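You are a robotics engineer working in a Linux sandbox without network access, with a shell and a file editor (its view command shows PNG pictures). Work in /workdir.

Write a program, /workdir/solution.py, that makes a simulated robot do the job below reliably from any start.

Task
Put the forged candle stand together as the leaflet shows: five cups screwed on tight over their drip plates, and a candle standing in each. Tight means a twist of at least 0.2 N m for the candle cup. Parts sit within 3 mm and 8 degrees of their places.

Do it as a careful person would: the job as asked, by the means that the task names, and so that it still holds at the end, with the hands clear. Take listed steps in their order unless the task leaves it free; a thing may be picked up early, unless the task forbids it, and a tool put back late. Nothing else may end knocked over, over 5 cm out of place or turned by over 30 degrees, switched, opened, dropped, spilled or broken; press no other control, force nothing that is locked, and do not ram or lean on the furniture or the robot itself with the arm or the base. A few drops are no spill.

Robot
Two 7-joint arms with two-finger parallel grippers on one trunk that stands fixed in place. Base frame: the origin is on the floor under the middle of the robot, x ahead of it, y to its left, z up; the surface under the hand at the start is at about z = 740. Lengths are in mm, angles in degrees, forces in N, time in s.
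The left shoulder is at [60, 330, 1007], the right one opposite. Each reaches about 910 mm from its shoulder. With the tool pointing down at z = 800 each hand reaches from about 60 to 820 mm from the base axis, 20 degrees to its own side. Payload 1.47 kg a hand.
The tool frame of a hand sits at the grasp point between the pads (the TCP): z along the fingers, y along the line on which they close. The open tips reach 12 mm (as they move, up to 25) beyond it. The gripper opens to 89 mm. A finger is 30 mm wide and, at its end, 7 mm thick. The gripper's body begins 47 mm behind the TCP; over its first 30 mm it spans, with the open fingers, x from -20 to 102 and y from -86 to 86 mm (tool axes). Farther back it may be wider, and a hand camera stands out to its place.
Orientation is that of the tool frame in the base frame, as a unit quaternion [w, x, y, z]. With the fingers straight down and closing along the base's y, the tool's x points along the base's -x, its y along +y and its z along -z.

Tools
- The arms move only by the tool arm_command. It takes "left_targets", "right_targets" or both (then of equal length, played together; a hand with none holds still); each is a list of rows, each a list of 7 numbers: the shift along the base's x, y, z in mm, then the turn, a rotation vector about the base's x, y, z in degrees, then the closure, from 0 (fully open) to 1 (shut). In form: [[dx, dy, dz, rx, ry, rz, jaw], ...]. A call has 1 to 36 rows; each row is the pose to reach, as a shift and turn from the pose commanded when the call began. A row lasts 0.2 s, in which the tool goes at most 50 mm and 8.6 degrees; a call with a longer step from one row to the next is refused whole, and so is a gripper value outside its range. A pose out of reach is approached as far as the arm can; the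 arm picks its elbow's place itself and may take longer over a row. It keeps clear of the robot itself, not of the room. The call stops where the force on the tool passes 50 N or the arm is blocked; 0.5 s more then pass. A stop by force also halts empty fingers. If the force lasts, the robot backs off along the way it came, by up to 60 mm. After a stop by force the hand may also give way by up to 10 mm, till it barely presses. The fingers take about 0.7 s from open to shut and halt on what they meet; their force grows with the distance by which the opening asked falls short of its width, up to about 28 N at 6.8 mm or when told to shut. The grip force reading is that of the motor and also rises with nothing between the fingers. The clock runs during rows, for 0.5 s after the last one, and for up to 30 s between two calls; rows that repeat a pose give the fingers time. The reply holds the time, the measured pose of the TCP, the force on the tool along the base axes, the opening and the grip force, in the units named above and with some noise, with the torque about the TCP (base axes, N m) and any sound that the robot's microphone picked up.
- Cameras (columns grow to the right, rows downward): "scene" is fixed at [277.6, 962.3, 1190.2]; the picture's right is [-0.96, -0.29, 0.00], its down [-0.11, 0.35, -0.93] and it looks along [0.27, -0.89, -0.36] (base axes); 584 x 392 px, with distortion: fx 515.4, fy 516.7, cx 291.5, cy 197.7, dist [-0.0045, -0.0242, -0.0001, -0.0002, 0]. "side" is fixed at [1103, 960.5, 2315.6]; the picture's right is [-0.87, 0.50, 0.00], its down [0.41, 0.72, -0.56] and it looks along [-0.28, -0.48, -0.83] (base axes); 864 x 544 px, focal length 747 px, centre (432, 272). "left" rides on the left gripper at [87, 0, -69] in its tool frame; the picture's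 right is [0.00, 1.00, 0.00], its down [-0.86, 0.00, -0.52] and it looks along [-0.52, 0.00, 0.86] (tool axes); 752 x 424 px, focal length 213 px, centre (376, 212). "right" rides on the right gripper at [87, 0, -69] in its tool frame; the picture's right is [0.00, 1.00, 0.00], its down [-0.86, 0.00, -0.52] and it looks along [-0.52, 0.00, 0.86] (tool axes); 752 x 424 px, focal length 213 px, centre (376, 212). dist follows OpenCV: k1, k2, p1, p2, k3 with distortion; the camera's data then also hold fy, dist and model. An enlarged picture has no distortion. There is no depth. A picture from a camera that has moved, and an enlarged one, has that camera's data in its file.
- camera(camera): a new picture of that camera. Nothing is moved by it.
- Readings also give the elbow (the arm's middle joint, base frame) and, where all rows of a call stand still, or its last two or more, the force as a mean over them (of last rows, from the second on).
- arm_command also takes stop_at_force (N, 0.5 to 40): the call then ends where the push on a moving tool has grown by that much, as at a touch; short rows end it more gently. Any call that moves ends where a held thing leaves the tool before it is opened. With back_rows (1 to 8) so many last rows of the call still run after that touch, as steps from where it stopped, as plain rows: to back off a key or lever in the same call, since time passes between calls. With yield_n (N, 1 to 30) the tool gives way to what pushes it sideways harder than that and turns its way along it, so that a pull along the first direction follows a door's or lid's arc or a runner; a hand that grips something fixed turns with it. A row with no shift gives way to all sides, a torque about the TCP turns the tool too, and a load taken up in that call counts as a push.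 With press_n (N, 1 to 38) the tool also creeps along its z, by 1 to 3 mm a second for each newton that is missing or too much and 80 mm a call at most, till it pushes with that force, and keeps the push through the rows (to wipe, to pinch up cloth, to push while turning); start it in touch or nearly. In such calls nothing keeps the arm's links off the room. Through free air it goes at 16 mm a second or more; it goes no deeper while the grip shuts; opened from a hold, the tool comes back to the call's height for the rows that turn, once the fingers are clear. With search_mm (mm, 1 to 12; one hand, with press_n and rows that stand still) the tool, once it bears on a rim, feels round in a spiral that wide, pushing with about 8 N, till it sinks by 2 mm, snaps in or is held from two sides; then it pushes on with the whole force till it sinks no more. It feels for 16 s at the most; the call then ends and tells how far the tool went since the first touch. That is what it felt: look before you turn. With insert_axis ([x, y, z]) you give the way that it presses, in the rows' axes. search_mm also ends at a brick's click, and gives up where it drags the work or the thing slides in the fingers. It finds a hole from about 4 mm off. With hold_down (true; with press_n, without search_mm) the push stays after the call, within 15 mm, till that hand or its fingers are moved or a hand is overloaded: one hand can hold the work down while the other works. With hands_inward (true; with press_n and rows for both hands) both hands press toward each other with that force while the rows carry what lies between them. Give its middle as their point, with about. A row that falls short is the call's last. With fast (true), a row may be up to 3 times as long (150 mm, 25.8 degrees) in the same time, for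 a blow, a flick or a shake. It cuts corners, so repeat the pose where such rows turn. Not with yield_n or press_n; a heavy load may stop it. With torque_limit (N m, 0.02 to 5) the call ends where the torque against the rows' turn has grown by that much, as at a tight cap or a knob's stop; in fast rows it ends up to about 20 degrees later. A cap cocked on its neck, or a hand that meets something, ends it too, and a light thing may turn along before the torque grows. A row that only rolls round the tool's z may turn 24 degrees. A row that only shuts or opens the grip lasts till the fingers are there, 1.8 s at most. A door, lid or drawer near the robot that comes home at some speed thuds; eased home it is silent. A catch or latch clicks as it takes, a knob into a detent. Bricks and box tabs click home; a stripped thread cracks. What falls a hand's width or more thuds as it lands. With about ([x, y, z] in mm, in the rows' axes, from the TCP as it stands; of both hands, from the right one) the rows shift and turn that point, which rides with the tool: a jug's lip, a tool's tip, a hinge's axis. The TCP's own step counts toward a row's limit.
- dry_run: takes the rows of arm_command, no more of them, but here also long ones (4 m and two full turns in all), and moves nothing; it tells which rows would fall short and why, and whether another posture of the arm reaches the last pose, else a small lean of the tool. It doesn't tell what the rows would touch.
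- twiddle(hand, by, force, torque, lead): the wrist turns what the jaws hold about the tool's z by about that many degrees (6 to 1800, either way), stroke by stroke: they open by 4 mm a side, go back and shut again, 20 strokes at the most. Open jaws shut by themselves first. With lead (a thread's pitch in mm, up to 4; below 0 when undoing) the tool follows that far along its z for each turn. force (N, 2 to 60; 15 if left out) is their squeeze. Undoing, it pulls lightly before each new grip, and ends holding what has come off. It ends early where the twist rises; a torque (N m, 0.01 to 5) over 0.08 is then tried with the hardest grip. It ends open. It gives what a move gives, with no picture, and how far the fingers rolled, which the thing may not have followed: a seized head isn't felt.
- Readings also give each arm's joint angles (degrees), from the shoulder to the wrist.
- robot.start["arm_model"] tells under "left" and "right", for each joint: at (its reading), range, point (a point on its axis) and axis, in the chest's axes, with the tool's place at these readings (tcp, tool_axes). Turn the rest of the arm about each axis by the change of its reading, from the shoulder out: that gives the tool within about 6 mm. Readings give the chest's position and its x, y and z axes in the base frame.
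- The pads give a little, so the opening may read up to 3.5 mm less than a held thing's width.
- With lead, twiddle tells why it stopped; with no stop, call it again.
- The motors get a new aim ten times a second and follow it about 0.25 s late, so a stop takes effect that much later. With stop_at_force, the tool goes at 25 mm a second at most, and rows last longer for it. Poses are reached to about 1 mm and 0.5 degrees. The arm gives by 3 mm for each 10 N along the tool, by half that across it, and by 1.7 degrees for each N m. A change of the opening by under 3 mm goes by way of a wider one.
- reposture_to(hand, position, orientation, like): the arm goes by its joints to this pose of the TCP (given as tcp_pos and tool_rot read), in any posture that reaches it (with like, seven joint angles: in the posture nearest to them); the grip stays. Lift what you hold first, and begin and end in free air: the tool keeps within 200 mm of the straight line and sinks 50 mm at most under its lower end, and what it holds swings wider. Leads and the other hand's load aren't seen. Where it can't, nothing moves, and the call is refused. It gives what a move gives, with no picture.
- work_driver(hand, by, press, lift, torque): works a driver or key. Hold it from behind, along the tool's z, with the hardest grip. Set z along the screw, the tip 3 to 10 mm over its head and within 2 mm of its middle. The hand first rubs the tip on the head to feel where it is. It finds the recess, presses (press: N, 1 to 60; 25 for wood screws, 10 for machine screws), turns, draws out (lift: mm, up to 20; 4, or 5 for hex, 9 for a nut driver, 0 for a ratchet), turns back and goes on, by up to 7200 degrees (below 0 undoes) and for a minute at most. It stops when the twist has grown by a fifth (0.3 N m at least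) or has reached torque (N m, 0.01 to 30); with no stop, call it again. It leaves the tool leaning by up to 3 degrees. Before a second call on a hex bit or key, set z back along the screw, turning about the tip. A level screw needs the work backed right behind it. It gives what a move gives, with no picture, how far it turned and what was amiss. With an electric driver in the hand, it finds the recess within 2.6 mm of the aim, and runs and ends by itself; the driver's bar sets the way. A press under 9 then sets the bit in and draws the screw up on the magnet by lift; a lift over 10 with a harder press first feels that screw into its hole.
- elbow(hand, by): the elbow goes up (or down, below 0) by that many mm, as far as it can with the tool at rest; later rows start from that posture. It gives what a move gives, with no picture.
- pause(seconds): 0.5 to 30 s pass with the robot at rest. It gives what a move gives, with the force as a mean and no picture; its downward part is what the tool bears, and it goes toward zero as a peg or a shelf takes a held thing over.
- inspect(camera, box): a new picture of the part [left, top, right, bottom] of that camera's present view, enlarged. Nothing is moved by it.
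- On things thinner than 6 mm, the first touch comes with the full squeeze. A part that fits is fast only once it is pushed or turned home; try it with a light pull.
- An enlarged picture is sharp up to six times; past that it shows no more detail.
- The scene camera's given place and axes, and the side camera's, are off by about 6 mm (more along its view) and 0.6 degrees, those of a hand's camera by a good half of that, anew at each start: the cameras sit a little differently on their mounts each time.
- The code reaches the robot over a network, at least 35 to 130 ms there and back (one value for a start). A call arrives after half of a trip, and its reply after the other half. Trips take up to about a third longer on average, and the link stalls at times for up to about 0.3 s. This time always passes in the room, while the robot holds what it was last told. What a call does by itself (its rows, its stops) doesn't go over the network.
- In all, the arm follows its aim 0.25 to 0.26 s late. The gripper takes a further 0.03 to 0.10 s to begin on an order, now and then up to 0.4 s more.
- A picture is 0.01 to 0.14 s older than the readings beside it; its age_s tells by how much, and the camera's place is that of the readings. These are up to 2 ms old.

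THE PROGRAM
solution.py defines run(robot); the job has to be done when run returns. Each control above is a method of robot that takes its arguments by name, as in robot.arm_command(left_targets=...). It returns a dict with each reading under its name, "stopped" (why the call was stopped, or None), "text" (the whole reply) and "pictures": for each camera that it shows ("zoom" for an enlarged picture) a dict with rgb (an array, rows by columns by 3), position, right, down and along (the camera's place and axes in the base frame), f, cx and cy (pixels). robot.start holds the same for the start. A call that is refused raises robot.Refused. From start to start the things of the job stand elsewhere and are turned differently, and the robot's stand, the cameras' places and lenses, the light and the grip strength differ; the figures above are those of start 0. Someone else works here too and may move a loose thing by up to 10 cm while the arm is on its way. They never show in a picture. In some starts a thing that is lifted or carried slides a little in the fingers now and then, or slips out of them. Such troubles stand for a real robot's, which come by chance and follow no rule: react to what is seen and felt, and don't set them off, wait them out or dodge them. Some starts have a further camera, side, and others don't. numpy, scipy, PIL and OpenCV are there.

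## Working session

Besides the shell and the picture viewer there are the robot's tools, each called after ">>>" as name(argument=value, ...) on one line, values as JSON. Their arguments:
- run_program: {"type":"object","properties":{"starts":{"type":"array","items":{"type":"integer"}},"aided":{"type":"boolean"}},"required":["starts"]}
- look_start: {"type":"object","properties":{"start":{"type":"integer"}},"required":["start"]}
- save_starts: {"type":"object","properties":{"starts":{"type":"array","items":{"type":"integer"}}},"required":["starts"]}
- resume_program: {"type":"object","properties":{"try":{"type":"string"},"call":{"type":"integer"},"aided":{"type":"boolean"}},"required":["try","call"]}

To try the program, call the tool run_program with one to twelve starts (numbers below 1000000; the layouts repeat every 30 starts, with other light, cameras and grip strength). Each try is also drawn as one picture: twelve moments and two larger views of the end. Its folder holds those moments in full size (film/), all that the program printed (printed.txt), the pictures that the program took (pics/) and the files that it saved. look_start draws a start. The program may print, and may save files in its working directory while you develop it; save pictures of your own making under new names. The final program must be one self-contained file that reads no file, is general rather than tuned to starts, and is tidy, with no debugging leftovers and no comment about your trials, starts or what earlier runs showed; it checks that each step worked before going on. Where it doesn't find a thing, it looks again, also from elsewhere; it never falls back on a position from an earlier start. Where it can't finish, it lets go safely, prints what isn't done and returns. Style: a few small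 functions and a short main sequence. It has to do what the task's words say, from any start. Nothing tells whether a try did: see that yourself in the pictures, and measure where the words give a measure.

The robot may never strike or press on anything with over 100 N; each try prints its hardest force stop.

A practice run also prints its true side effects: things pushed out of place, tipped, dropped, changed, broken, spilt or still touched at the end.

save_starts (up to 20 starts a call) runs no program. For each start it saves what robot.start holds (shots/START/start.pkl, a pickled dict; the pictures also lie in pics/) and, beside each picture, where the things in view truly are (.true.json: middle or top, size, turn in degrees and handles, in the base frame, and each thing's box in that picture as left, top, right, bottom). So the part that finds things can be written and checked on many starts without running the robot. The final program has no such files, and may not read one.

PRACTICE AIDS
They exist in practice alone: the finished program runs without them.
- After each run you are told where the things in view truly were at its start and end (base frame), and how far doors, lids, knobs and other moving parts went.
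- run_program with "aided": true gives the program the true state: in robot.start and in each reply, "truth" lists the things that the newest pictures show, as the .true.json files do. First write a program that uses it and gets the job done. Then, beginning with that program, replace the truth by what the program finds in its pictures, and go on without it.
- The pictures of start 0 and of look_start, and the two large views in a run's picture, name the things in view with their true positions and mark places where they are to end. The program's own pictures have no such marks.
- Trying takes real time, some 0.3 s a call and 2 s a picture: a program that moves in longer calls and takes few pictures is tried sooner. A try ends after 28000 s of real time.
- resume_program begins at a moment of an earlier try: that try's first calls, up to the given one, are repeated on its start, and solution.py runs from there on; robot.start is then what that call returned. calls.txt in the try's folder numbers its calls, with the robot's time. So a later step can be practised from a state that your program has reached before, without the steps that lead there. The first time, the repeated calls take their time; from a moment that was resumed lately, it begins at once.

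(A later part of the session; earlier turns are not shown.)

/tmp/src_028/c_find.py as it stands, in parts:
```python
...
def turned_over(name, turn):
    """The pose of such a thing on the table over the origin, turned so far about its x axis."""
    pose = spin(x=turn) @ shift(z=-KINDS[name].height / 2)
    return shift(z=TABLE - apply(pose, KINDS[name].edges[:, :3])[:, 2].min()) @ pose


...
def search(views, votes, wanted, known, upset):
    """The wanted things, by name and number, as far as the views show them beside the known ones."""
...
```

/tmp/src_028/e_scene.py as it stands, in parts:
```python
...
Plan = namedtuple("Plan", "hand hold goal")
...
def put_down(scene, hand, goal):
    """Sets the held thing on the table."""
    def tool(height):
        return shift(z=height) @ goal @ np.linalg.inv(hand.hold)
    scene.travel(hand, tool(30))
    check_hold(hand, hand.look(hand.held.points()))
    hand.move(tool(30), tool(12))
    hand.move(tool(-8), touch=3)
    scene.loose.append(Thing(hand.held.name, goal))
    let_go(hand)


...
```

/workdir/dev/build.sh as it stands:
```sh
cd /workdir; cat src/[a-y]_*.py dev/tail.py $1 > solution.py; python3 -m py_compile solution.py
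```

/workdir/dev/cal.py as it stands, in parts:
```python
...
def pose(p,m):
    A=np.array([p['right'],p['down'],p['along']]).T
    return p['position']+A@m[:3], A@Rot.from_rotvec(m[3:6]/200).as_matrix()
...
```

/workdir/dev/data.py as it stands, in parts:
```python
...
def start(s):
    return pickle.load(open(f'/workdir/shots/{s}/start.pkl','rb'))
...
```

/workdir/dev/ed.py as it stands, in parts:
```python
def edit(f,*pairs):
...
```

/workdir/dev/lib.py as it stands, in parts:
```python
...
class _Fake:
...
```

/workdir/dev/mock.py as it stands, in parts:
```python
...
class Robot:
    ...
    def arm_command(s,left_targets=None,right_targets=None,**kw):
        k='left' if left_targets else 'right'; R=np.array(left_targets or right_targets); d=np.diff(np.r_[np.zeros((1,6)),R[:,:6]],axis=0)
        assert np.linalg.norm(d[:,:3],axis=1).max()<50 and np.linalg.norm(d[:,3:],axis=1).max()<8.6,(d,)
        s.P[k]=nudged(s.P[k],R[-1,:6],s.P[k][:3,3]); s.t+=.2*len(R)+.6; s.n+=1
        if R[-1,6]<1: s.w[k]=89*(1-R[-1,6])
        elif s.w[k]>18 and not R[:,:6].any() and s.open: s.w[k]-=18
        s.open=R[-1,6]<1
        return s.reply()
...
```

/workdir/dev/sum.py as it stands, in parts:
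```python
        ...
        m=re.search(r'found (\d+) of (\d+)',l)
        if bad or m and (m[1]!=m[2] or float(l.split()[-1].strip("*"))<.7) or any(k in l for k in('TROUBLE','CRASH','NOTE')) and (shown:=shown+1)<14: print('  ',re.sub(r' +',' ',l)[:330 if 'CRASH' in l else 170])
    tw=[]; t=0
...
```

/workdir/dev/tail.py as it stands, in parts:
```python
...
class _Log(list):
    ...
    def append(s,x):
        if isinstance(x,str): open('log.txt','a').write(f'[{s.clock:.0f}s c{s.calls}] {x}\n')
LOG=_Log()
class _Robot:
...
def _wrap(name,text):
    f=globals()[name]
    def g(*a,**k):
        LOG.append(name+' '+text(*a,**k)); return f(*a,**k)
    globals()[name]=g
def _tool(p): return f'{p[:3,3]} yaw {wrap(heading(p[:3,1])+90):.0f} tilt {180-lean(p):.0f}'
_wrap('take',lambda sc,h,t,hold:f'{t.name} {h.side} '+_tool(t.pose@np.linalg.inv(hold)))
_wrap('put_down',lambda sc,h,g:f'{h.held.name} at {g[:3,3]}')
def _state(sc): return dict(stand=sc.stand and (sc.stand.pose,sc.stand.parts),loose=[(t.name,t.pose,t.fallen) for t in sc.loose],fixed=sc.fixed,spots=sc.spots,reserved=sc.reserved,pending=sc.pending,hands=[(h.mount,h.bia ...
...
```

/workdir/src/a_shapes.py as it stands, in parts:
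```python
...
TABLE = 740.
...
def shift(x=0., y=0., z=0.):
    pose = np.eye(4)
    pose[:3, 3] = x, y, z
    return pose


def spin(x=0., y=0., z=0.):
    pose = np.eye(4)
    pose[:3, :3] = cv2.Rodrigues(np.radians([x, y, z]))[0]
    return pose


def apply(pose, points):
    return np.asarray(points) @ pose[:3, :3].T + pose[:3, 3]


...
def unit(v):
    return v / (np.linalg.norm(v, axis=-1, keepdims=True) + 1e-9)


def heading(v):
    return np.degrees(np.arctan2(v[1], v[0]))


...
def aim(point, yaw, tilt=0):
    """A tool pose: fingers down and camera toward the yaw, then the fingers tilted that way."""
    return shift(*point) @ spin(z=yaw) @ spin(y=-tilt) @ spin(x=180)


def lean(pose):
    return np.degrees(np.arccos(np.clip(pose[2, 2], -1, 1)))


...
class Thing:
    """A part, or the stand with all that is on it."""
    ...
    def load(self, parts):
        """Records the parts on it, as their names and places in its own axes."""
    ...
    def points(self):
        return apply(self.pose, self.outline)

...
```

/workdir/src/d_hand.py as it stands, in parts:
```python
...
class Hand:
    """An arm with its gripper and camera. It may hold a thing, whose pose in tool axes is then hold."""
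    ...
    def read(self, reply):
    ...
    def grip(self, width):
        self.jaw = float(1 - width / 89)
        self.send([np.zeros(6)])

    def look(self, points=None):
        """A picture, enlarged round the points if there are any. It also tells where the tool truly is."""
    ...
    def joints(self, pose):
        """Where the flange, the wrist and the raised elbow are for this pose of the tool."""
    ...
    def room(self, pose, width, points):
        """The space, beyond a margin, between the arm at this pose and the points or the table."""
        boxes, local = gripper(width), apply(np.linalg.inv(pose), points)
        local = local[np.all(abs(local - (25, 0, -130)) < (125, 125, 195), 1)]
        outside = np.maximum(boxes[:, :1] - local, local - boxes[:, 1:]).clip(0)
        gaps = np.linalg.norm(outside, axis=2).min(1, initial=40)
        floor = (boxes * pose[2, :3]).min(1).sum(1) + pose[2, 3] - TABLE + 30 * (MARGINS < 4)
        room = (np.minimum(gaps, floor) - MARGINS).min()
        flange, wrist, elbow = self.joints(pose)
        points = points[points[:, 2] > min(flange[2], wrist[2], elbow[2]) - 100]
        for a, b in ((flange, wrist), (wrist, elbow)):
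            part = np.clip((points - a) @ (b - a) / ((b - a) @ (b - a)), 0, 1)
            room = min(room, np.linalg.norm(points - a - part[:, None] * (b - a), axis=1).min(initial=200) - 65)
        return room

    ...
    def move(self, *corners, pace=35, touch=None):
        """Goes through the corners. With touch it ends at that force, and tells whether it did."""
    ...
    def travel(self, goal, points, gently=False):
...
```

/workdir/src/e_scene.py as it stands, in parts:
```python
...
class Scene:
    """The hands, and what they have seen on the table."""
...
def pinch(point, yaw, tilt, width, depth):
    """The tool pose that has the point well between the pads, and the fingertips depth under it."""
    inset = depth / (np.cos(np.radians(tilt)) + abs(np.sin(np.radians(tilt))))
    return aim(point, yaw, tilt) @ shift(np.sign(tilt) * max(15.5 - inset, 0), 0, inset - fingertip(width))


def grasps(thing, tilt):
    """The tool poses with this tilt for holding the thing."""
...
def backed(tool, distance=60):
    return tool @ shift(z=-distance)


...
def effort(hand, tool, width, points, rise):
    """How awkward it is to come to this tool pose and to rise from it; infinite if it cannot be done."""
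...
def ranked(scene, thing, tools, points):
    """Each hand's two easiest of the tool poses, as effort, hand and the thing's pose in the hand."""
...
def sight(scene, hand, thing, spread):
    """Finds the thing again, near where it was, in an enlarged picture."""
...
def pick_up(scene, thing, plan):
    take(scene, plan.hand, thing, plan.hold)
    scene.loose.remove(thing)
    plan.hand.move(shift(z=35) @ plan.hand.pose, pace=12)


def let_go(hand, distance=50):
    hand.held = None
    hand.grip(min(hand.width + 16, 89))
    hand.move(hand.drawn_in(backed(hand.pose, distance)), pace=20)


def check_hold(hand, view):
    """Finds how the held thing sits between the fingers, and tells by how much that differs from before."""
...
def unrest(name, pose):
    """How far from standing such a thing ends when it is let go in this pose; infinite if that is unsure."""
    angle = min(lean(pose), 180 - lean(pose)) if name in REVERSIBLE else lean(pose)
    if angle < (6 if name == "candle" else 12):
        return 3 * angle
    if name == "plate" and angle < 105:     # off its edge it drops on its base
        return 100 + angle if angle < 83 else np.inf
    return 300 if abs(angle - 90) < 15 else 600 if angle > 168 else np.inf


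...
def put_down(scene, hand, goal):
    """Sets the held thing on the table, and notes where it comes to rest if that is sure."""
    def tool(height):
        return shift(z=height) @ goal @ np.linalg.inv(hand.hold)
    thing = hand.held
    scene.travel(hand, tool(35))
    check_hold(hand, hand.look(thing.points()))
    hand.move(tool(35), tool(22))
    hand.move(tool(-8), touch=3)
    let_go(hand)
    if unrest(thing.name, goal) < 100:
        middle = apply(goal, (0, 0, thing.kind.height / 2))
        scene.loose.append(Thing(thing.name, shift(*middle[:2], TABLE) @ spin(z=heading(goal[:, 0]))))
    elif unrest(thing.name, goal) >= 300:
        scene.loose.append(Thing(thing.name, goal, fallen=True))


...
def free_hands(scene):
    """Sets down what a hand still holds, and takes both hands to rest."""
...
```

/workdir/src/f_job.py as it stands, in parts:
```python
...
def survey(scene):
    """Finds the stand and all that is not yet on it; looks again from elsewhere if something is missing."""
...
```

```bash
cd /workdir && python3 - <<'E'
import pickle,glob,json
print(json.dumps([t for t in json.load(open(glob.glob('shots/0/pics/*left.true.json')[0])) if 'plate' in str(t)][:1] if isinstance(json.load(open(glob.glob('shots/0/pics/*left.true.json')[0])),list) else list(json.load(open(glob.glob('shots/0/pics/*left.true.json')[0])).items())[:1])[:600])
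E
cat > /tmp/x.py <<'E'

def true_thing(name,near):
    c=[t for t in LOG.truth if name in t['name']]; t=min(c,key=lambda t:np.linalg.norm(np.array(t['centre'][:2])-near[:2])); return np.array(t['centre']),t.get('tilt')
def experiment(robot):
    sc=Scene(robot); free_hands(sc); survey(sc)
    h=sc.hands[1]; plates=[t for t in sc.loose if t.name=='plate']; points=sc.points()
    c,_,hold,th=min(((c,0,hold,t) for t in plates for c,hh,hold in ranked(sc,t,grasps(t,-35),sc.points(t)) if hh is h),key=first)
    pick_up(sc,th,Plan(h,hold,None))
    tree=cKDTree(sc.points()[:,:2]); spots=[s for s in sc.spots if 430<np.linalg.norm(s-h.shoulder[:2])<560 and s[0]>330 and s[1]<0]; spot=max(spots,key=lambda s:tree.query(s)[0])
    yaw=heading(spot-h.shoulder[:2])
    def flip(tilt,extra=0):
        P=sc.points(); tool=min((aim((*spot,TABLE+(48 if tilt>70 else 30)+extra),y,tilt) for y in range(0,360,15)),key=lambda t:effort(h,t,70,P,30))
        h.travel(shift(z=40)@tool,P); ch=check_hold(h,h.look(h.held.points())); LOG.append(f'FLIP change {ch:.1f} lean {lean(h.held.pose):.0f} low {h.held.points()[:,2].min()-40:.1f}'); h.move(tool); let_go(h); h.look(); LOG.append(f'TRUE {true_thing("plate",spot)}')
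    flip(75)
    for tilt,depth,close in ((0,1.5,51),(0,1.5,0),(-35,1.5,51),(-35,2.5,0),(-35,3,50),(-25,2,50),(-15,2,50)):
        h.look(); c,t=true_thing('plate',spot)
        if t<170: LOG.append('upright'); break
        th=Thing('plate',shift(*c[:2])@turned_over('plate',180),True); P=sc.points()
        tool=min((pinch(apply(th.pose,(0,0,7.3)),y,tilt,53,depth) for y in range(0,360,15)),key=lambda t:effort(h,t,70,P,30)); hold=np.linalg.inv(tool)@th.pose
        h.travel(backed(tool),P); h.grip(66); sight(sc,h,th,(6,6,0,0,0,0)); tool=th.pose@np.linalg.inv(hold); h.move(backed(tool,30)); h.move(tool,touch=8); f0=h.force; h.grip(close); f1=h.force; w=h.width
        h.move(shift(z=35)@h.pose,pace=12); h.look(); LOG.append(f'TRY {tilt} {depth} {close}: F {f0} {f1} w {w} {h.width} true {true_thing("plate",spot)}')
        h.move(shift(z=1)@tool,pace=12); let_go(h)
E
sh dev/build.sh /tmp/x.py
```

```text
[["time_s", 0.0]]
```

>>> run_program(starts=[10,18], aided=true)

```text
start 10: the program ran to its end; ended at 119 s after 52 calls; force stops 0; side effects: cs plate is still touched; picture: runs/030_start10/film.png
truly, at the start (base frame, mm): candle stand foot middle [440.0, 169.0, 840.0], turned 9.0 degrees; twisted sleeve middle [840.0, 432.0, 771.0], turned 34.0 degrees; long scrolled arm middle [773.0, 442.0, 768.0], turned -94.0 degrees; brass collar middle [670.0, 36.0, 753.0], turned 147.0 degrees; short scrolled arm middle [686.0, 407.0, 765.0], turned 77.0 degrees; bright spindle middle [587.0, 465.0, 763.0], turned -96.0 degrees; drip plate middle [661.0, -67.0, 760.0], turned -70.0 degrees; candle middle [526.0, 536.0, 791.0], turned -104.0 degrees; drip plate middle [692.0, -152.0, 760.0], turned -70.0 degrees; candle middle [513.0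, 482.0, 791.0], turned -104.0 degrees; drip plate middle [723.0, -236.0, 760.0], turned -70.0 degrees; candle middle [500.0, 428.0, 791.0], turned -104.0 degrees; drip plate middle [751.0, -81.0, 760.0], turned -70.0 degrees; candle middle [486.0, 373.0, 791.0], turned -104.0 degrees; drip plate middle [783.0, -166.0, 760.0], turned -70.0 degrees; candle middle [473.0, 319.0, 791.0], turned -104.0 degrees
truly, at the end (base frame, mm): candle stand foot middle [440.0, 169.0, 840.0], turned 9.0 degrees; twisted sleeve middle [840.0, 432.0, 771.0], turned 34.0 degrees; long scrolled arm middle [773.0, 442.0, 768.0], turned -94.0 degrees; brass collar middle [670.0, 36.0, 753.0], turned 147.0 degrees; short scrolled arm middle [686.0, 407.0, 765.0], turned 77.0 degrees; bright spindle middle [587.0, 465.0, 763.0], turned -96.0 degrees; drip plate middle [553.0, -467.0, 800.0], turned -13.0 degrees; candle middle [526.0, 536.0, 791.0], turned -104.0 degrees; drip plate middle [693.0, -150.0, 760.0], turned -70.0 degrees; candle middle [513.0, 482.0, 791.0], turned -104.0 degrees; drip plate middle [723.0, -235.0, 760.0], turned -70.0 degrees; candle middle [500.0, 428.0, 791.0], turned -104.0 degrees; drip plate middle [753.0, -81.0, 760.0], turned -70.0 degrees; candle middle [486.0, 373.0, 791.0], turned -104.0 degrees; drip plate middle [784.0, -165.0, 760.0], turned -70.0 degrees; candle middle [473.0, 319.0, 791.0], turned -104.0 degrees
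crash

start 18: the program ran to its end; ended at 132 s after 57 calls; force stops 0; side effects: none; picture: runs/030_start18/film.png
truly, at the start (base frame, mm): candle stand foot middle [686.0, 176.0, 840.0], turned -80.0 degrees; twisted sleeve middle [670.0, 339.0, 771.0], turned 64.0 degrees; long scrolled arm middle [807.0, 431.0, 768.0], turned -63.0 degrees; brass collar middle [694.0, 470.0, 753.0], turned -17.0 degrees; short scrolled arm middle [451.0, 489.0, 765.0], turned -100.0 degrees; bright spindle middle [484.0, 216.0, 763.0], turned 46.0 degrees; drip plate middle [697.0, 34.0, 760.0], turned -116.0 degrees; candle middle [571.0, 567.0, 791.0], turned -88.0 degrees; drip plate middle [658.0, -47.0, 760.0], turned -116.0 degrees; candle middle [572.0, 511.0, 791.0], turned -88.0 degrees; drip plate middle [619.0, -128.0, 760.0], turned -116.0 degrees; candle middle [574.0, 455.0, 791.0], turned -88.0 degrees; drip plate middle [750.0, -42.0, 760.0], turned -116.0 degrees; candle middle [575.0, 399.0, 791.0], turned -88.0 degrees; drip plate middle [710.0, -123.0, 760.0], turned -116.0 degrees; candle middle [577.0, 343.0, 791.0], turned -88.0 degrees
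truly, at the end (base frame, mm): candle stand foot middle [686.0, 176.0, 840.0], turned -80.0 degrees; twisted sleeve middle [670.0, 339.0, 771.0], turned 64.0 degrees; long scrolled arm middle [807.0, 431.0, 768.0], turned -63.0 degrees; brass collar middle [694.0, 470.0, 753.0], turned -17.0 degrees; short scrolled arm middle [451.0, 489.0, 765.0], turned -100.0 degrees; bright spindle middle [484.0, 216.0, 763.0], turned 46.0 degrees; drip plate middle [697.0, 34.0, 760.0], turned -116.0 degrees; candle middle [571.0, 567.0, 791.0], turned -88.0 degrees; drip plate middle [658.0, -47.0, 760.0], turned -116.0 degrees; candle middle [572.0, 511.0, 791.0], turned -88.0 degrees; drip plate middle [657.0, -433.0, 744.0], turned -105.0 degrees; candle middle [574.0, 455.0, 791.0], turned -88.0 degrees; drip plate middle [750.0, -42.0, 760.0], turned -116.0 degrees; candle middle [575.0, 399.0, 791.0], turned -88.0 degrees; drip plate middle [710.0, -123.0, 760.0], turned -116.0 degrees; candle middle [577.0, 343.0, 791.0], turned -88.0 degrees
```

```bash
cd /workdir && for s in 10 18; do grep -E "FLIP|TRUE|TRY|upright|CRASH|NOTE|found" runs/030_start$s/log.txt | cut -c1-260; done
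```

```text
[89s c41] found 20 of 20 lacking {} lowest candle [526 536 745] 0 0.99; candle [513 482 745] 0 1.02
[117s c51] FLIP change 1.9 lean 108 low 766.4
[119s c52] NOTE the right forearm leant on something, up to 52 N | hardest press of base, trunk or arm so far: 35 N | stopped in row 2 (right hand): the arm was blocked (forearm on something outside); the commanded p
[119s c52] CRASH Traceback (most recent call last): | line 1400, in run | line 1416, in experiment | line 1415, in flip | line 654, in move | <run_path>.Trouble: stopped in row 2 (right hand): the arm was blocked (forearm on something outside); the commanded p
[97s c42] found 20 of 20 lacking {} lowest candle [576 343 745] 0 0.98; candle [575 400 745] 0 1.01
[128s c52] FLIP change 1.8 lean 109 low 766.9
[132s c56] TRUE (array([ 657., -433.,  744.]), 0)
[132s c57] upright
```

```bash
cd /workdir && cat > /tmp/b.py <<'E'
exec(open('/workdir/dev/lib.py').read())
import re
M=_Fake.start['arm_model']; sc=Scene(_Fake); H={h.side:h for h in sc.hands}; R=[]
def fk(side,q):
    m=M[side]; T=np.eye(4); pts=[]
    for a,p,ax,v in zip(m['at'],m['point'],m['axis'],q):
        pts.append(apply(T,p)); T=T@shift(*p)@spin(*np.array(ax)*(v-a))@shift(*-np.array(p))
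    tool=np.eye(4); tool[:3,:3]=np.array(m['tool_axes']).T; tool[:3,3]=m['tcp']
    return shift(z=1007)@T@tool,np.array(pts)+(0,0,1007)
for f in glob.glob('runs/0[23][780]_*/moves.txt'):
    for l in open(f).readlines()[::2]:
        side=l.split()[2]; q=[float(x) for x in re.search(r'q=\[([^]]*)\]',l)[1].split()]
        tool,pts=fk(side,q); h=H[side]; fl,wr,el=h.joints(tool)
        back=(h.shoulder-fl)*(1,1,0); w2=fl+76*unit(back-tool[:3,2]*(back@tool[:3,2]))
        R.append((180-lean(tool),np.linalg.norm(wr-pts[4]),np.linalg.norm(w2-pts[4]),np.linalg.norm(el-pts[3]),pts[4][2],pts[3][2]))
R=np.array(R)
for lo in range(0,80,10):
    m=(R[:,0]>=lo)&(R[:,0]<lo+10)
    if m.sum(): print(lo,m.sum(),'old',np.percentile(R[m,1],[50,95,100]).round(),'new',np.percentile(R[m,2],[50,95,100]).round(),'elbow',np.percentile(R[m,3],[50,95]).round(),'min wrist z',R[m,4].min().round(),'min elbow z',R[m,5].min().round())
E
python3 /tmp/b.py; tail -4 runs/030_start18/moves.txt | cut -c1-150
```

```text
0 1964 old [13. 44. 81.] new [14. 44. 81.] elbow [ 50. 204.] min wrist z 1008.0 min elbow z 946.0
10 370 old [15. 36. 59.] new [17. 36. 59.] elbow [ 54. 132.] min wrist z 988.0 min elbow z 1022.0
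20 439 old [24. 47. 59.] new [28. 53. 68.] elbow [115. 283.] min wrist z 979.0 min elbow z 1037.0
30 83 old [23. 58. 63.] new [31. 58. 61.] elbow [ 63. 192.] min wrist z 927.0 min elbow z 1037.0
40 105 old [15. 55. 93.] new [32. 56. 88.] elbow [187. 197.] min wrist z 902.0 min elbow z 997.0
50 67 old [ 50.  71. 121.] new [ 48.  71. 120.] elbow [ 65. 350.] min wrist z 944.0 min elbow z 999.0
60 1 old [16. 16. 16.] new [36. 36. 36.] elbow [280. 280.] min wrist z 917.0 min elbow z 1121.0
70 3 old [ 76. 122. 127.] new [142. 143. 143.] elbow [ 42. 307.] min wrist z 822.0 min elbow z 1015.0
[128s c51] right n=18 [ -11.  -283.2   12.8  -55.4  -96.    20.2    1. ] -> [609.1, -414.0, 826.6] w=53.4 F=[0.2, -0.6, -0.4] T=[0.02, 0.01, -0.02] q=
[129s c53] right n=2 [  0.2   0.1 -39.6   0.1   0.    0.    1. ] -> [609.0, -413.6, 787.2] w=53.4 F=[0.4, 0.3, -1.0] T=[0.0, 0.02, -0.04] q=[ -11   28
[130s c54] right n=1 [0.  0.  0.  0.  0.  0.  0.2] -> [608.6, -414.2, 787.3] w=69.6 F=[0.4, 0.4, -0.4] T=[0.0, -0.02, -0.03] q=[ -11   28    5  139 -1
[132s c55] right n=3 [-47.   12.4  12.4  -0.2  -0.    0.1   0.2] -> [562.6, -402.2, 802.1] w=69.6 F=[-0.3, -0.2, -0.3] T=[0.0, 0.02, -0.03] q=[ -10   
```

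```bash
cd /workdir && python3 - <<'E'
exec(open('dev/ed.py').read())
edit('src/d_hand.py',
('''        points = points[points[:, 2] > min(flange''','''        room = min(room, flange[2] - 76 * np.hypot(*pose[:2, 2]) - 60 - TABLE)      # the wrist may hang below
        points = points[points[:, 2] > min(flange'''))
edit('src/e_scene.py',
('''    if name == "plate" and angle < 105:     # off its edge it drops on its base
        return 100 + angle if angle < 83 else np.inf
    return 300 if abs(angle - 90) < 15 else 600 if angle > 168 else np.inf
''','''    return np.inf if name == "plate" else 300 if abs(angle - 90) < 15 else 600 if angle > 168 else np.inf
'''),
('''    if unrest(thing.name, goal) < 100:
        middle = apply(goal, (0, 0, thing.kind.height / 2))
        scene.loose.append(Thing(thing.name, shift(*middle[:2], TABLE) @ spin(z=heading(goal[:, 0]))))
    elif unrest(thing.name, goal) >= 300:
        scene.loose.append(Thing(thing.name, goal, fallen=True))
''','''    upright = shift(*apply(goal, (0, 0, thing.kind.height / 2))[:2], TABLE) @ spin(z=heading(goal[:, 0]))
    scene.loose.append(Thing(thing.name, upright) if unrest(thing.name, goal) < 100 else Thing(thing.name, goal, True))
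'''),
('''    """Sets the held thing on the table, and notes where it comes to rest if that is sure."""''','''    """Sets the held thing on the table."""'''))
edit('dev/tail.py',
('''_wrap('put_down',lambda sc,h,g:f'{h.held.name} at {g[:3,3]}')''','''_wrap('put_down',lambda sc,h,g:f'{h.held.name} at {g[:3,3]} lean {lean(g):.0f} '+_tool(g@np.linalg.inv(h.hold)))'''))
E
cat > dev/stress.py <<'E'

STRESS=.25
_send=Hand.send; _rng=np.random.default_rng(int(_time.time()*1000)%2**31+_os.getpid()); _drops=[]
def send(h,steps,**o):
    if h.held and h.held.name!='foot' and len(steps)>=8 and not o and h.held.pose[2,3]>TABLE+20 and _rng.random()<STRESS and len(_drops)<6:
        k=int(_rng.integers(1,min(len(steps),12)+1)); _drops.append(k); name=h.held.name
        rows=[[*map(float,s),1. if i<k-1 else max(1-(h.width+30)/89,0)] for i,s in enumerate(steps[:k+1])]
        h.read(h.robot.arm_command(**{h.side+'_targets':rows})); LOG.append(f'DROP {name} row {k} of {len(steps)} at {h.pose[:3,3]}')
        h.read(h.robot.arm_command(**{h.side+'_targets':[[0,0,0,0,0,0,1.]]}))
        return _send(h,[np.zeros(6)])
    return _send(h,steps,**o)
Hand.send=send
_fh=free_hands; _fails=[]
def free_hands(sc):
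    _fails.append((len(sc.stand.parts) if sc.stand else 0,len(_drops)))
    if _fails.count(_fails[-1])>3: raise RuntimeError('given up')
    return _fh(sc)
E
python3 - <<'E'
exec(open('/workdir/dev/ed.py').read())
edit('dev/sum.py',("any(k in l for k in('TROUBLE','CRASH','NOTE')) and (shown:=shown+1)<14","(any(k in l for k in('TROUBLE','CRASH','NOTE','DROP')) and 'left the fingers' not in l and 'thud' not in l or m and '*' in l) and (shown:=shown+1)<30"),
("print('  ',re.sub(r' +',' ',l)[:330 if 'CRASH' in l else 170])","print('  ',re.sub(r' +',' ',re.sub(r'(candle|short arm|long arm) \\[[^]]*\\] [0-3] [\\d.]+\\*?;?|lacking {} lowest|miss .*|\\d+s ','',l))[:330 if 'CRASH' in l else 150])"))
E
sh dev/build.sh dev/stress.py
```

```text
(no output)
```

>>> run_program(starts=[24,25,26,27,28,29,13,7], aided=true)

```text
start 24: the program ran to its end; ended at 2150 s after 854 calls; force stops 0; side effects: none; picture: runs/031_start24/film.png
truly, at the start (base frame, mm): candle stand foot middle [701.0, -93.0, 840.0], turned 120.0 degrees; twisted sleeve middle [590.0, 340.0, 771.0], turned 116.0 degrees; long scrolled arm middle [900.0, 106.0, 768.0], turned 114.0 degrees; brass collar middle [619.0, 124.0, 753.0], turned -175.0 degrees; short scrolled arm middle [661.0, 307.0, 765.0], turned -102.0 degrees; bright spindle middle [366.0, 222.0, 763.0], turned 102.0 degrees; drip plate middle [668.0, -277.0, 760.0], turned -90.0 degrees; candle middle [504.0, 280.0, 791.0], turned -89.0 degrees; drip plate middle [668.0, -367.0, 760.0], turned -90.0 degrees; candle middle [505.0, 224.0, 791.0], turned -89.0 degrees; drip plate middle [668.0, -457.0, 760.0], turned -90.0 degrees; candle middle [505.0, 168.0, 791.0], turned -89.0 degrees; drip plate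 middle [748.0, -322.0, 760.0], turned -90.0 degrees; candle middle [506.0, 112.0, 791.0], turned -89.0 degrees; drip plate middle [748.0, -412.0, 760.0], turned -90.0 degrees; candle middle [507.0, 56.0, 791.0], turned -89.0 degrees
truly, at the end (base frame, mm): candle stand foot middle [380.0, -59.0, 840.0], turned 120.0 degrees; twisted sleeve middle [379.0, -59.0, 795.0], turned 73.0 degrees; long scrolled arm middle [380.0, -59.0, 854.0], turned 120.0 degrees; brass collar middle [380.0, -59.0, 855.0], turned 141.0 degrees; short scrolled arm middle [380.0, -59.0, 893.0], turned -149.0 degrees; bright spindle middle [380.0, -59.0, 907.0], turned 72.0 degrees; drip plate middle [380.0, -59.0, 934.0], turned -45.0 degrees; candle middle [455.0, -14.0, 968.0], turned -134.0 degrees; drip plate middle [456.0, -15.0, 912.0], turned -45.0 degrees; candle middle [305.0, -104.0, 968.0], turned -104.0 degrees; drip plate middle [442.0, -167.0, 876.0], turned -90.0 degrees; candle middle [443.0, -167.0, 932.0], turned -146.0 degrees; drip plate middle [305.0, -103.0, 912.0], turned -15.0 degrees; candle middle [318.0, 50.0, 932.0], turned -75.0 degrees; drip plate middle [318.0, 50.0, 876.0], turned -31.0 degrees; candle middle [381.0, -59.0, 990.0], turned -154.0 degrees
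Trouble: the plate left the fingers
Trouble: the cup left the fingers
Trouble: the cup left the fingers
Trouble: the candle left the fingers
Trouble: the candle left the fingers
Trouble: the candle left the fingers
Trouble: the candle is not where it was
The candle stand is together.

start 25: the program ran to its end; ended at 611 s after 277 calls; force stops 0; side effects: none; picture: runs/031_start25/film.png
truly, at the start (base frame, mm): candle stand foot middle [611.0, 6.0, 840.0], turned 82.0 degrees; twisted sleeve middle [839.0, 266.0, 771.0], turned -139.0 degrees; long scrolled arm middle [864.0, 96.0, 768.0], turned -54.0 degrees; brass collar middle [766.0, 271.0, 753.0], turned -170.0 degrees; short scrolled arm middle [705.0, 281.0, 765.0], turned -90.0 degrees; bright spindle middle [610.0, 314.0, 763.0], turned 155.0 degrees; drip plate middle [669.0, -165.0, 760.0], turned -77.0 degrees; candle middle [531.0, 415.0, 791.0], turned -97.0 degrees; drip plate middle [689.0, -253.0, 760.0], turned -77.0 degrees; candle middle [524.0, 359.0, 791.0], turned -97.0 degrees; drip plate middle [709.0, -341.0, 760.0], turned -77.0 degrees; candle middle [517.0, 303.0, 791.0], turned -97.0 degrees; drip plate middle [757.0, -191.0, 760.0], turned -77.0 degrees; candle middle [510.0, 248.0, 791.0], turned -97.0 degrees; drip plate middle [777.0, -279.0, 760.0], turned -77.0 degrees; candle middle [504.0, 192.0, 791.0], turned -97.0 degrees
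truly, at the end (base frame, mm): candle stand foot middle [381.0, 61.0, 840.0], turned 82.0 degrees; twisted sleeve middle [381.0, 60.0, 795.0], turned -163.0 degrees; long scrolled arm middle [381.0, 61.0, 854.0], turned -98.0 degrees; brass collar middle [382.0, 61.0, 855.0], turned 144.0 degrees; short scrolled arm middle [465.0, 123.0, 755.0], turned -23.0 degrees; bright spindle middle [610.0, 314.0, 763.0], turned 155.0 degrees; drip plate middle [669.0, -165.0, 760.0], turned -77.0 degrees; candle middle [531.0, 417.0, 791.0], turned -97.0 degrees; drip plate middle [689.0, -253.0, 760.0], turned -77.0 degrees; candle middle [524.0, 361.0, 791.0], turned -97.0 degrees; drip plate middle [709.0, -341.0, 760.0], turned -77.0 degrees; candle middle [517.0, 305.0, 791.0], turned -97.0 degrees; drip plate middle [757.0, -191.0, 760.0], turned -77.0 degrees; candle middle [510.0, 249.0, 791.0], turned -97.0 degrees; drip plate middle [777.0, -279.0, 760.0], turned -77.0 degrees; candle middle [495.0, 204.0, 792.0], turned -115.0 degrees
Trouble: the short arm left the fingers
Trouble: the short arm is not where it was
Trouble: the short arm is not where it was
Trouble: the short arm is not where it was
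crash

start 26: the program ran to its end; ended at 1501 s after 579 calls; force stops 0; side effects: none; picture: runs/031_start26/film.png
truly, at the start (base frame, mm): candle stand foot middle [723.0, 71.0, 840.0], turned -175.0 degrees; twisted sleeve middle [631.0, -111.0, 771.0], turned 122.0 degrees; long scrolled arm middle [932.0, 311.0, 768.0], turned 131.0 degrees; brass collar middle [591.0, 14.0, 753.0], turned 85.0 degrees; short scrolled arm middle [727.0, 299.0, 765.0], turned -101.0 degrees; bright spindle middle [420.0, 363.0, 763.0], turned -74.0 degrees; drip plate middle [726.0, -180.0, 760.0], turned -93.0 degrees; candle middle [592.0, 475.0, 791.0], turned -88.0 degrees; drip plate middle [721.0, -270.0, 760.0], turned -93.0 degrees; candle middle [594.0, 419.0, 791.0], turned -88.0 degrees; drip plate middle [716.0, -360.0, 760.0], turned -93.0 degrees; candle middle [596.0, 363.0, 791.0], turned -88.0 degrees; drip plate middle [803.0, -230.0, 760.0], turned -93.0 degrees; candle middle [599.0, 308.0, 791.0], turned -88.0 degrees; drip plate middle [798.0, -319.0, 760.0], turned -93.0 degrees; candle middle [601.0, 252.0, 791.0], turned -88.0 degrees
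truly, at the end (base frame, mm): candle stand foot middle [444.0, 0.0, 840.0], turned -175.0 degrees; twisted sleeve middle [444.0, 1.0, 795.0], turned 137.0 degrees; long scrolled arm middle [444.0, 0.0, 854.0], turned -176.0 degrees; brass collar middle [444.0, 0.0, 855.0], turned 78.0 degrees; short scrolled arm middle [444.0, 0.0, 893.0], turned 94.0 degrees; bright spindle middle [444.0, -1.0, 907.0], turned -115.0 degrees; drip plate middle [445.0, 0.0, 934.0], turned -73.0 degrees; candle middle [592.0, 475.0, 791.0], turned -88.0 degrees; drip plate middle [438.0, 87.0, 912.0], turned -26.0 degrees; candle middle [594.0, 419.0, 791.0], turned -88.0 degrees; drip plate middle [452.0, -88.0, 912.0], turned -26.0 degrees; candle middle [596.0, 363.0, 791.0], turned -88.0 degrees; drip plate middle [569.0, 9.0, 876.0], turned 35.0 degrees; candle middle [599.0, 308.0, 791.0], turned -88.0 degrees; drip plate middle [319.0, -10.0, 876.0], turned 110.0 degrees; candle middle [601.0, 252.0, 791.0], turned -88.0 degrees
Trouble: the long arm is not where it was
Trouble: the cup left the fingers
Trouble: the cup left the fingers
Trouble: no clear way for the right hand
Trouble: no clear way for the right hand
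Trouble: no clear way for the right hand
crash

start 27: the program ran to its end; ended at 1153 s after 514 calls; force stops 0; side effects: none; picture: runs/031_start27/film.png
truly, at the start (base frame, mm): candle stand foot middle [708.0, 38.0, 840.0], turned -74.0 degrees; twisted sleeve middle [569.0, 86.0, 771.0], turned 173.0 degrees; long scrolled arm middle [770.0, 357.0, 768.0], turned -86.0 degrees; brass collar middle [858.0, 190.0, 753.0], turned -56.0 degrees; short scrolled arm middle [585.0, 278.0, 765.0], turned -119.0 degrees; bright spindle middle [635.0, 501.0, 763.0], turned -75.0 degrees; drip plate middle [675.0, -144.0, 760.0], turned -95.0 degrees; candle middle [433.0, 325.0, 791.0], turned -89.0 degrees; drip plate middle [668.0, -234.0, 760.0], turned -95.0 degrees; candle middle [434.0, 269.0, 791.0], turned -89.0 degrees; drip plate middle [660.0, -324.0, 760.0], turned -95.0 degrees; candle middle [434.0, 213.0, 791.0], turned -89.0 degrees; drip plate middle [751.0, -196.0, 760.0], turned -95.0 degrees; candle middle [435.0, 157.0, 791.0], turned -89.0 degrees; drip plate middle [744.0, -285.0, 760.0], turned -95.0 degrees; candle middle [435.0, 101.0, 791.0], turned -89.0 degrees
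truly, at the end (base frame, mm): candle stand foot middle [392.0, -65.0, 840.0], turned -75.0 degrees; twisted sleeve middle [391.0, -64.0, 795.0], turned 168.0 degrees; long scrolled arm middle [392.0, -65.0, 854.0], turned 105.0 degrees; brass collar middle [392.0, -65.0, 855.0], turned -95.0 degrees; short scrolled arm middle [392.0, -64.0, 893.0], turned -166.0 degrees; bright spindle middle [606.0, 396.0, 752.0], turned -49.0 degrees; drip plate middle [675.0, -144.0, 760.0], turned -95.0 degrees; candle middle [433.0, 325.0, 791.0], turned -89.0 degrees; drip plate middle [668.0, -234.0, 760.0], turned -95.0 degrees; candle middle [434.0, 269.0, 791.0], turned -89.0 degrees; drip plate middle [660.0, -324.0, 760.0], turned -95.0 degrees; candle middle [434.0, 213.0, 791.0], turned -89.0 degrees; drip plate middle [751.0, -196.0, 760.0], turned -95.0 degrees; candle middle [435.0, 157.0, 791.0], turned -89.0 degrees; drip plate middle [744.0, -285.0, 760.0], turned -95.0 degrees; candle middle [435.0, 101.0, 791.0], turned -89.0 degrees
Trouble: the stand is not where it was
Trouble: the long arm left the fingers
Trouble: the spindle left the fingers
Trouble: no spindle in sight
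Trouble: no hand can take the spindle
Trouble: no hand can take the spindle
crash

start 28: the program ran to its end; ended at 2600 s after 999 calls; force stops 0; side effects: cs cup was dropped, not set down; cs neck was dropped, not set down; cs cup was dropped, not set down; picture: runs/031_start28/film.png
truly, at the start (base frame, mm): candle stand foot middle [616.0, -55.0, 840.0], turned 177.0 degrees; twisted sleeve middle [552.0, 107.0, 771.0], turned 87.0 degrees; long scrolled arm middle [838.0, 258.0, 768.0], turned -79.0 degrees; brass collar middle [544.0, 370.0, 753.0], turned 172.0 degrees; short scrolled arm middle [693.0, 435.0, 765.0], turned -125.0 degrees; bright spindle middle [737.0, 64.0, 763.0], turned 68.0 degrees; drip plate middle [673.0, -243.0, 760.0], turned -89.0 degrees; candle middle [424.0, 302.0, 791.0], turned -94.0 degrees; drip plate middle [674.0, -333.0, 760.0], turned -89.0 degrees; candle middle [421.0, 246.0, 791.0], turned -94.0 degrees; drip plate middle [675.0, -423.0, 760.0], turned -89.0 degrees; candle middle [417.0, 190.0, 791.0], turned -94.0 degrees; drip plate middle [753.0, -287.0, 760.0], turned -89.0 degrees; candle middle [414.0, 134.0, 791.0], turned -94.0 degrees; drip plate middle [755.0, -377.0, 760.0], turned -89.0 degrees; candle middle [410.0, 78.0, 791.0], turned -94.0 degrees
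truly, at the end (base frame, mm): candle stand foot middle [380.0, -79.0, 840.0], turned 177.0 degrees; twisted sleeve middle [380.0, -79.0, 795.0], turned 81.0 degrees; long scrolled arm middle [380.0, -79.0, 854.0], turned -4.0 degrees; brass collar middle [379.0, -78.0, 855.0], turned 129.0 degrees; short scrolled arm middle [380.0, -78.0, 893.0], turned -94.0 degrees; bright spindle middle [380.0, -78.0, 907.0], turned -140.0 degrees; drip plate middle [380.0, -78.0, 934.0], turned -62.0 degrees; candle middle [380.0, -79.0, 990.0], turned -143.0 degrees; drip plate middle [385.0, 10.0, 912.0], turned -18.0 degrees; candle middle [386.0, 10.0, 968.0], turned -113.0 degrees; drip plate middle [374.0, -166.0, 912.0], turned -18.0 degrees; candle middle [375.0, -166.0, 968.0], turned -128.0 degrees; drip plate middle [504.0, -87.0, 876.0], turned -64.0 degrees; candle middle [505.0, -86.0, 932.0], turned -127.0 degrees; drip plate middle [256.0, -71.0, 876.0], turned -48.0 degrees; candle middle [256.0, -70.0, 932.0], turned -98.0 degrees
Trouble: the long arm is not where it was
Trouble: the short arm left the fingers
Trouble: the spindle left the fingers
Trouble: the spindle left the fingers
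Trouble: no spindle in sight
Trouble: no spindle in sight
Trouble: the spindle left the fingers
Trouble: the cup left the fingers
Trouble: the cup left the fingers
The candle stand is together.

start 29: the program ran to its end; ended at 1372 s after 632 calls; force stops 0; side effects: cs pegs is still touched; picture: runs/031_start29/film.png
truly, at the start (base frame, mm): candle stand foot middle [722.0, -5.0, 840.0], turned -171.0 degrees; twisted sleeve middle [515.0, 392.0, 771.0], turned -68.0 degrees; long scrolled arm middle [762.0, 368.0, 768.0], turned -97.0 degrees; brass collar middle [580.0, 103.0, 753.0], turned -66.0 degrees; short scrolled arm middle [686.0, 327.0, 765.0], turned -82.0 degrees; bright spindle middle [872.0, 388.0, 763.0], turned 36.0 degrees; drip plate middle [643.0, -157.0, 760.0], turned -79.0 degrees; candle middle [607.0, 492.0, 791.0], turned -91.0 degrees; drip plate middle [659.0, -245.0, 760.0], turned -79.0 degrees; candle middle [606.0, 436.0, 791.0], turned -91.0 degrees; drip plate middle [676.0, -333.0, 760.0], turned -79.0 degrees; candle middle [605.0, 380.0, 791.0], turned -91.0 degrees; drip plate middle [730.0, -186.0, 760.0], turned -79.0 degrees; candle middle [603.0, 324.0, 791.0], turned -91.0 degrees; drip plate middle [746.0, -274.0, 760.0], turned -79.0 degrees; candle middle [602.0, 268.0, 791.0], turned -91.0 degrees
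truly, at the end (base frame, mm): candle stand foot middle [443.0, -16.0, 840.0], turned -170.0 degrees; twisted sleeve middle [443.0, -15.0, 795.0], turned -129.0 degrees; long scrolled arm middle [443.0, -16.0, 854.0], turned -170.0 degrees; brass collar middle [443.0, -16.0, 855.0], turned -81.0 degrees; short scrolled arm middle [443.0, -16.0, 893.0], turned 99.0 degrees; bright spindle middle [443.0, -15.0, 907.0], turned 9.0 degrees; drip plate middle [443.0, -15.0, 934.0], turned -62.0 degrees; candle middle [607.0, 492.0, 791.0], turned -91.0 degrees; drip plate middle [429.0, 70.0, 912.0], turned -21.0 degrees; candle middle [606.0, 436.0, 791.0], turned -91.0 degrees; drip plate middle [659.0, -278.0, 760.0], turned -77.0 degrees; candle middle [605.0, 380.0, 791.0], turned -91.0 degrees; drip plate middle [456.0, -103.0, 912.0], turned -55.0 degrees; candle middle [603.0, 324.0, 791.0], turned -91.0 degrees; drip plate middle [700.0, -189.0, 752.0], turned -108.0 degrees; candle middle [602.0, 268.0, 791.0], turned -91.0 degrees
Trouble: the fingers missed the cup
Trouble: the cup left the fingers
Trouble: the spindle left the fingers
Trouble: the plate left the fingers
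Trouble: the plate has moved in the fingers
Trouble: the plate left the fingers
Trouble: the fingers missed the plate
Trouble: stopped in row 3 (right hand): the held thing left the tool; the commanded pose is now the measured one
Trouble: the fingers missed the plate
crash

start 13: the program ran to its end; ended at 1082 s after 474 calls; force stops 0; side effects: none; picture: runs/031_start13/film.png
truly, at the start (base frame, mm): candle stand foot middle [647.0, 151.0, 840.0], turned -87.0 degrees; twisted sleeve middle [451.0, 295.0, 771.0], turned 22.0 degrees; long scrolled arm middle [696.0, 588.0, 768.0], turned 80.0 degrees; brass collar middle [448.0, 521.0, 753.0], turned -102.0 degrees; short scrolled arm middle [793.0, 125.0, 765.0], turned 83.0 degrees; bright spindle middle [729.0, 366.0, 763.0], turned -27.0 degrees; drip plate middle [682.0, -82.0, 760.0], turned -87.0 degrees; candle middle [537.0, 513.0, 791.0], turned -79.0 degrees; drip plate middle [686.0, -171.0, 760.0], turned -87.0 degrees; candle middle [548.0, 458.0, 791.0], turned -79.0 degrees; drip plate middle [690.0, -261.0, 760.0], turned -87.0 degrees; candle middle [558.0, 403.0, 791.0], turned -79.0 degrees; drip plate middle [764.0, -123.0, 760.0], turned -87.0 degrees; candle middle [569.0, 348.0, 791.0], turned -79.0 degrees; drip plate middle [768.0, -213.0, 760.0], turned -87.0 degrees; candle middle [580.0, 293.0, 791.0], turned -79.0 degrees
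truly, at the end (base frame, mm): candle stand foot middle [440.0, -20.0, 840.0], turned -87.0 degrees; twisted sleeve middle [441.0, -21.0, 795.0], turned -20.0 degrees; long scrolled arm middle [440.0, -20.0, 854.0], turned -86.0 degrees; brass collar middle [440.0, -19.0, 855.0], turned 177.0 degrees; short scrolled arm middle [441.0, -20.0, 893.0], turned -177.0 degrees; bright spindle middle [441.0, -20.0, 907.0], turned -70.0 degrees; drip plate middle [648.0, -82.0, 750.0], turned -67.0 degrees; candle middle [537.0, 513.0, 791.0], turned -79.0 degrees; drip plate middle [441.0, -20.0, 934.0], turned -68.0 degrees; candle middle [548.0, 458.0, 791.0], turned -79.0 degrees; drip plate middle [354.0, -25.0, 912.0], turned -56.0 degrees; candle middle [558.0, 403.0, 791.0], turned -79.0 degrees; drip plate middle [528.0, -16.0, 912.0], turned 111.0 degrees; candle middle [569.0, 348.0, 791.0], turned -79.0 degrees; drip plate middle [448.0, -144.0, 876.0], turned 112.0 degrees; candle middle [580.0, 293.0, 791.0], turned -79.0 degrees
Trouble: the cup left the fingers
Trouble: the plate left the fingers
Trouble: no hand can take the plate
Trouble: no hand can take the plate
Trouble: no hand can take the plate
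Trouble: no hand can take the plate
crash

start 7: the program ran to its end; ended at 598 s after 254 calls; force stops 0; side effects: none; picture: runs/031_start7/film.png
truly, at the start (base frame, mm): candle stand foot middle [586.0, 27.0, 840.0], turned 167.0 degrees; twisted sleeve middle [744.0, 49.0, 771.0], turned 78.0 degrees; long scrolled arm middle [826.0, 263.0, 768.0], turned 91.0 degrees; brass collar middle [610.0, 189.0, 753.0], turned -153.0 degrees; short scrolled arm middle [659.0, 374.0, 765.0], turned 119.0 degrees; bright spindle middle [593.0, 504.0, 763.0], turned 27.0 degrees; drip plate middle [548.0, -146.0, 760.0], turned -89.0 degrees; candle middle [396.0, 357.0, 791.0], turned -79.0 degrees; drip plate middle [550.0, -236.0, 760.0], turned -89.0 degrees; candle middle [407.0, 302.0, 791.0], turned -79.0 degrees; drip plate middle [552.0, -326.0, 760.0], turned -89.0 degrees; candle middle [418.0, 247.0, 791.0], turned -79.0 degrees; drip plate middle [629.0, -189.0, 760.0], turned -89.0 degrees; candle middle [429.0, 192.0, 791.0], turned -79.0 degrees; drip plate middle [631.0, -279.0, 760.0], turned -89.0 degrees; candle middle [440.0, 137.0, 791.0], turned -79.0 degrees
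truly, at the end (base frame, mm): candle stand foot middle [425.0, -22.0, 840.0], turned 166.0 degrees; twisted sleeve middle [424.0, -21.0, 795.0], turned 41.0 degrees; long scrolled arm middle [726.0, 385.0, 755.0], turned 116.0 degrees; brass collar middle [610.0, 189.0, 753.0], turned -153.0 degrees; short scrolled arm middle [659.0, 374.0, 765.0], turned 119.0 degrees; bright spindle middle [593.0, 504.0, 763.0], turned 27.0 degrees; drip plate middle [548.0, -146.0, 760.0], turned -89.0 degrees; candle middle [396.0, 357.0, 791.0], turned -79.0 degrees; drip plate middle [550.0, -236.0, 760.0], turned -89.0 degrees; candle middle [407.0, 302.0, 791.0], turned -79.0 degrees; drip plate middle [552.0, -326.0, 760.0], turned -89.0 degrees; candle middle [418.0, 247.0, 791.0], turned -79.0 degrees; drip plate middle [629.0, -189.0, 760.0], turned -89.0 degrees; candle middle [429.0, 192.0, 791.0], turned -79.0 degrees; drip plate middle [631.0, -279.0, 760.0], turned -89.0 degrees; candle middle [440.0, 137.0, 791.0], turned -79.0 degrees
Trouble: the long arm left the fingers
Trouble: the long arm is not where it was
Trouble: the fingers missed the long arm
Trouble: the fingers missed the long arm
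crash
```

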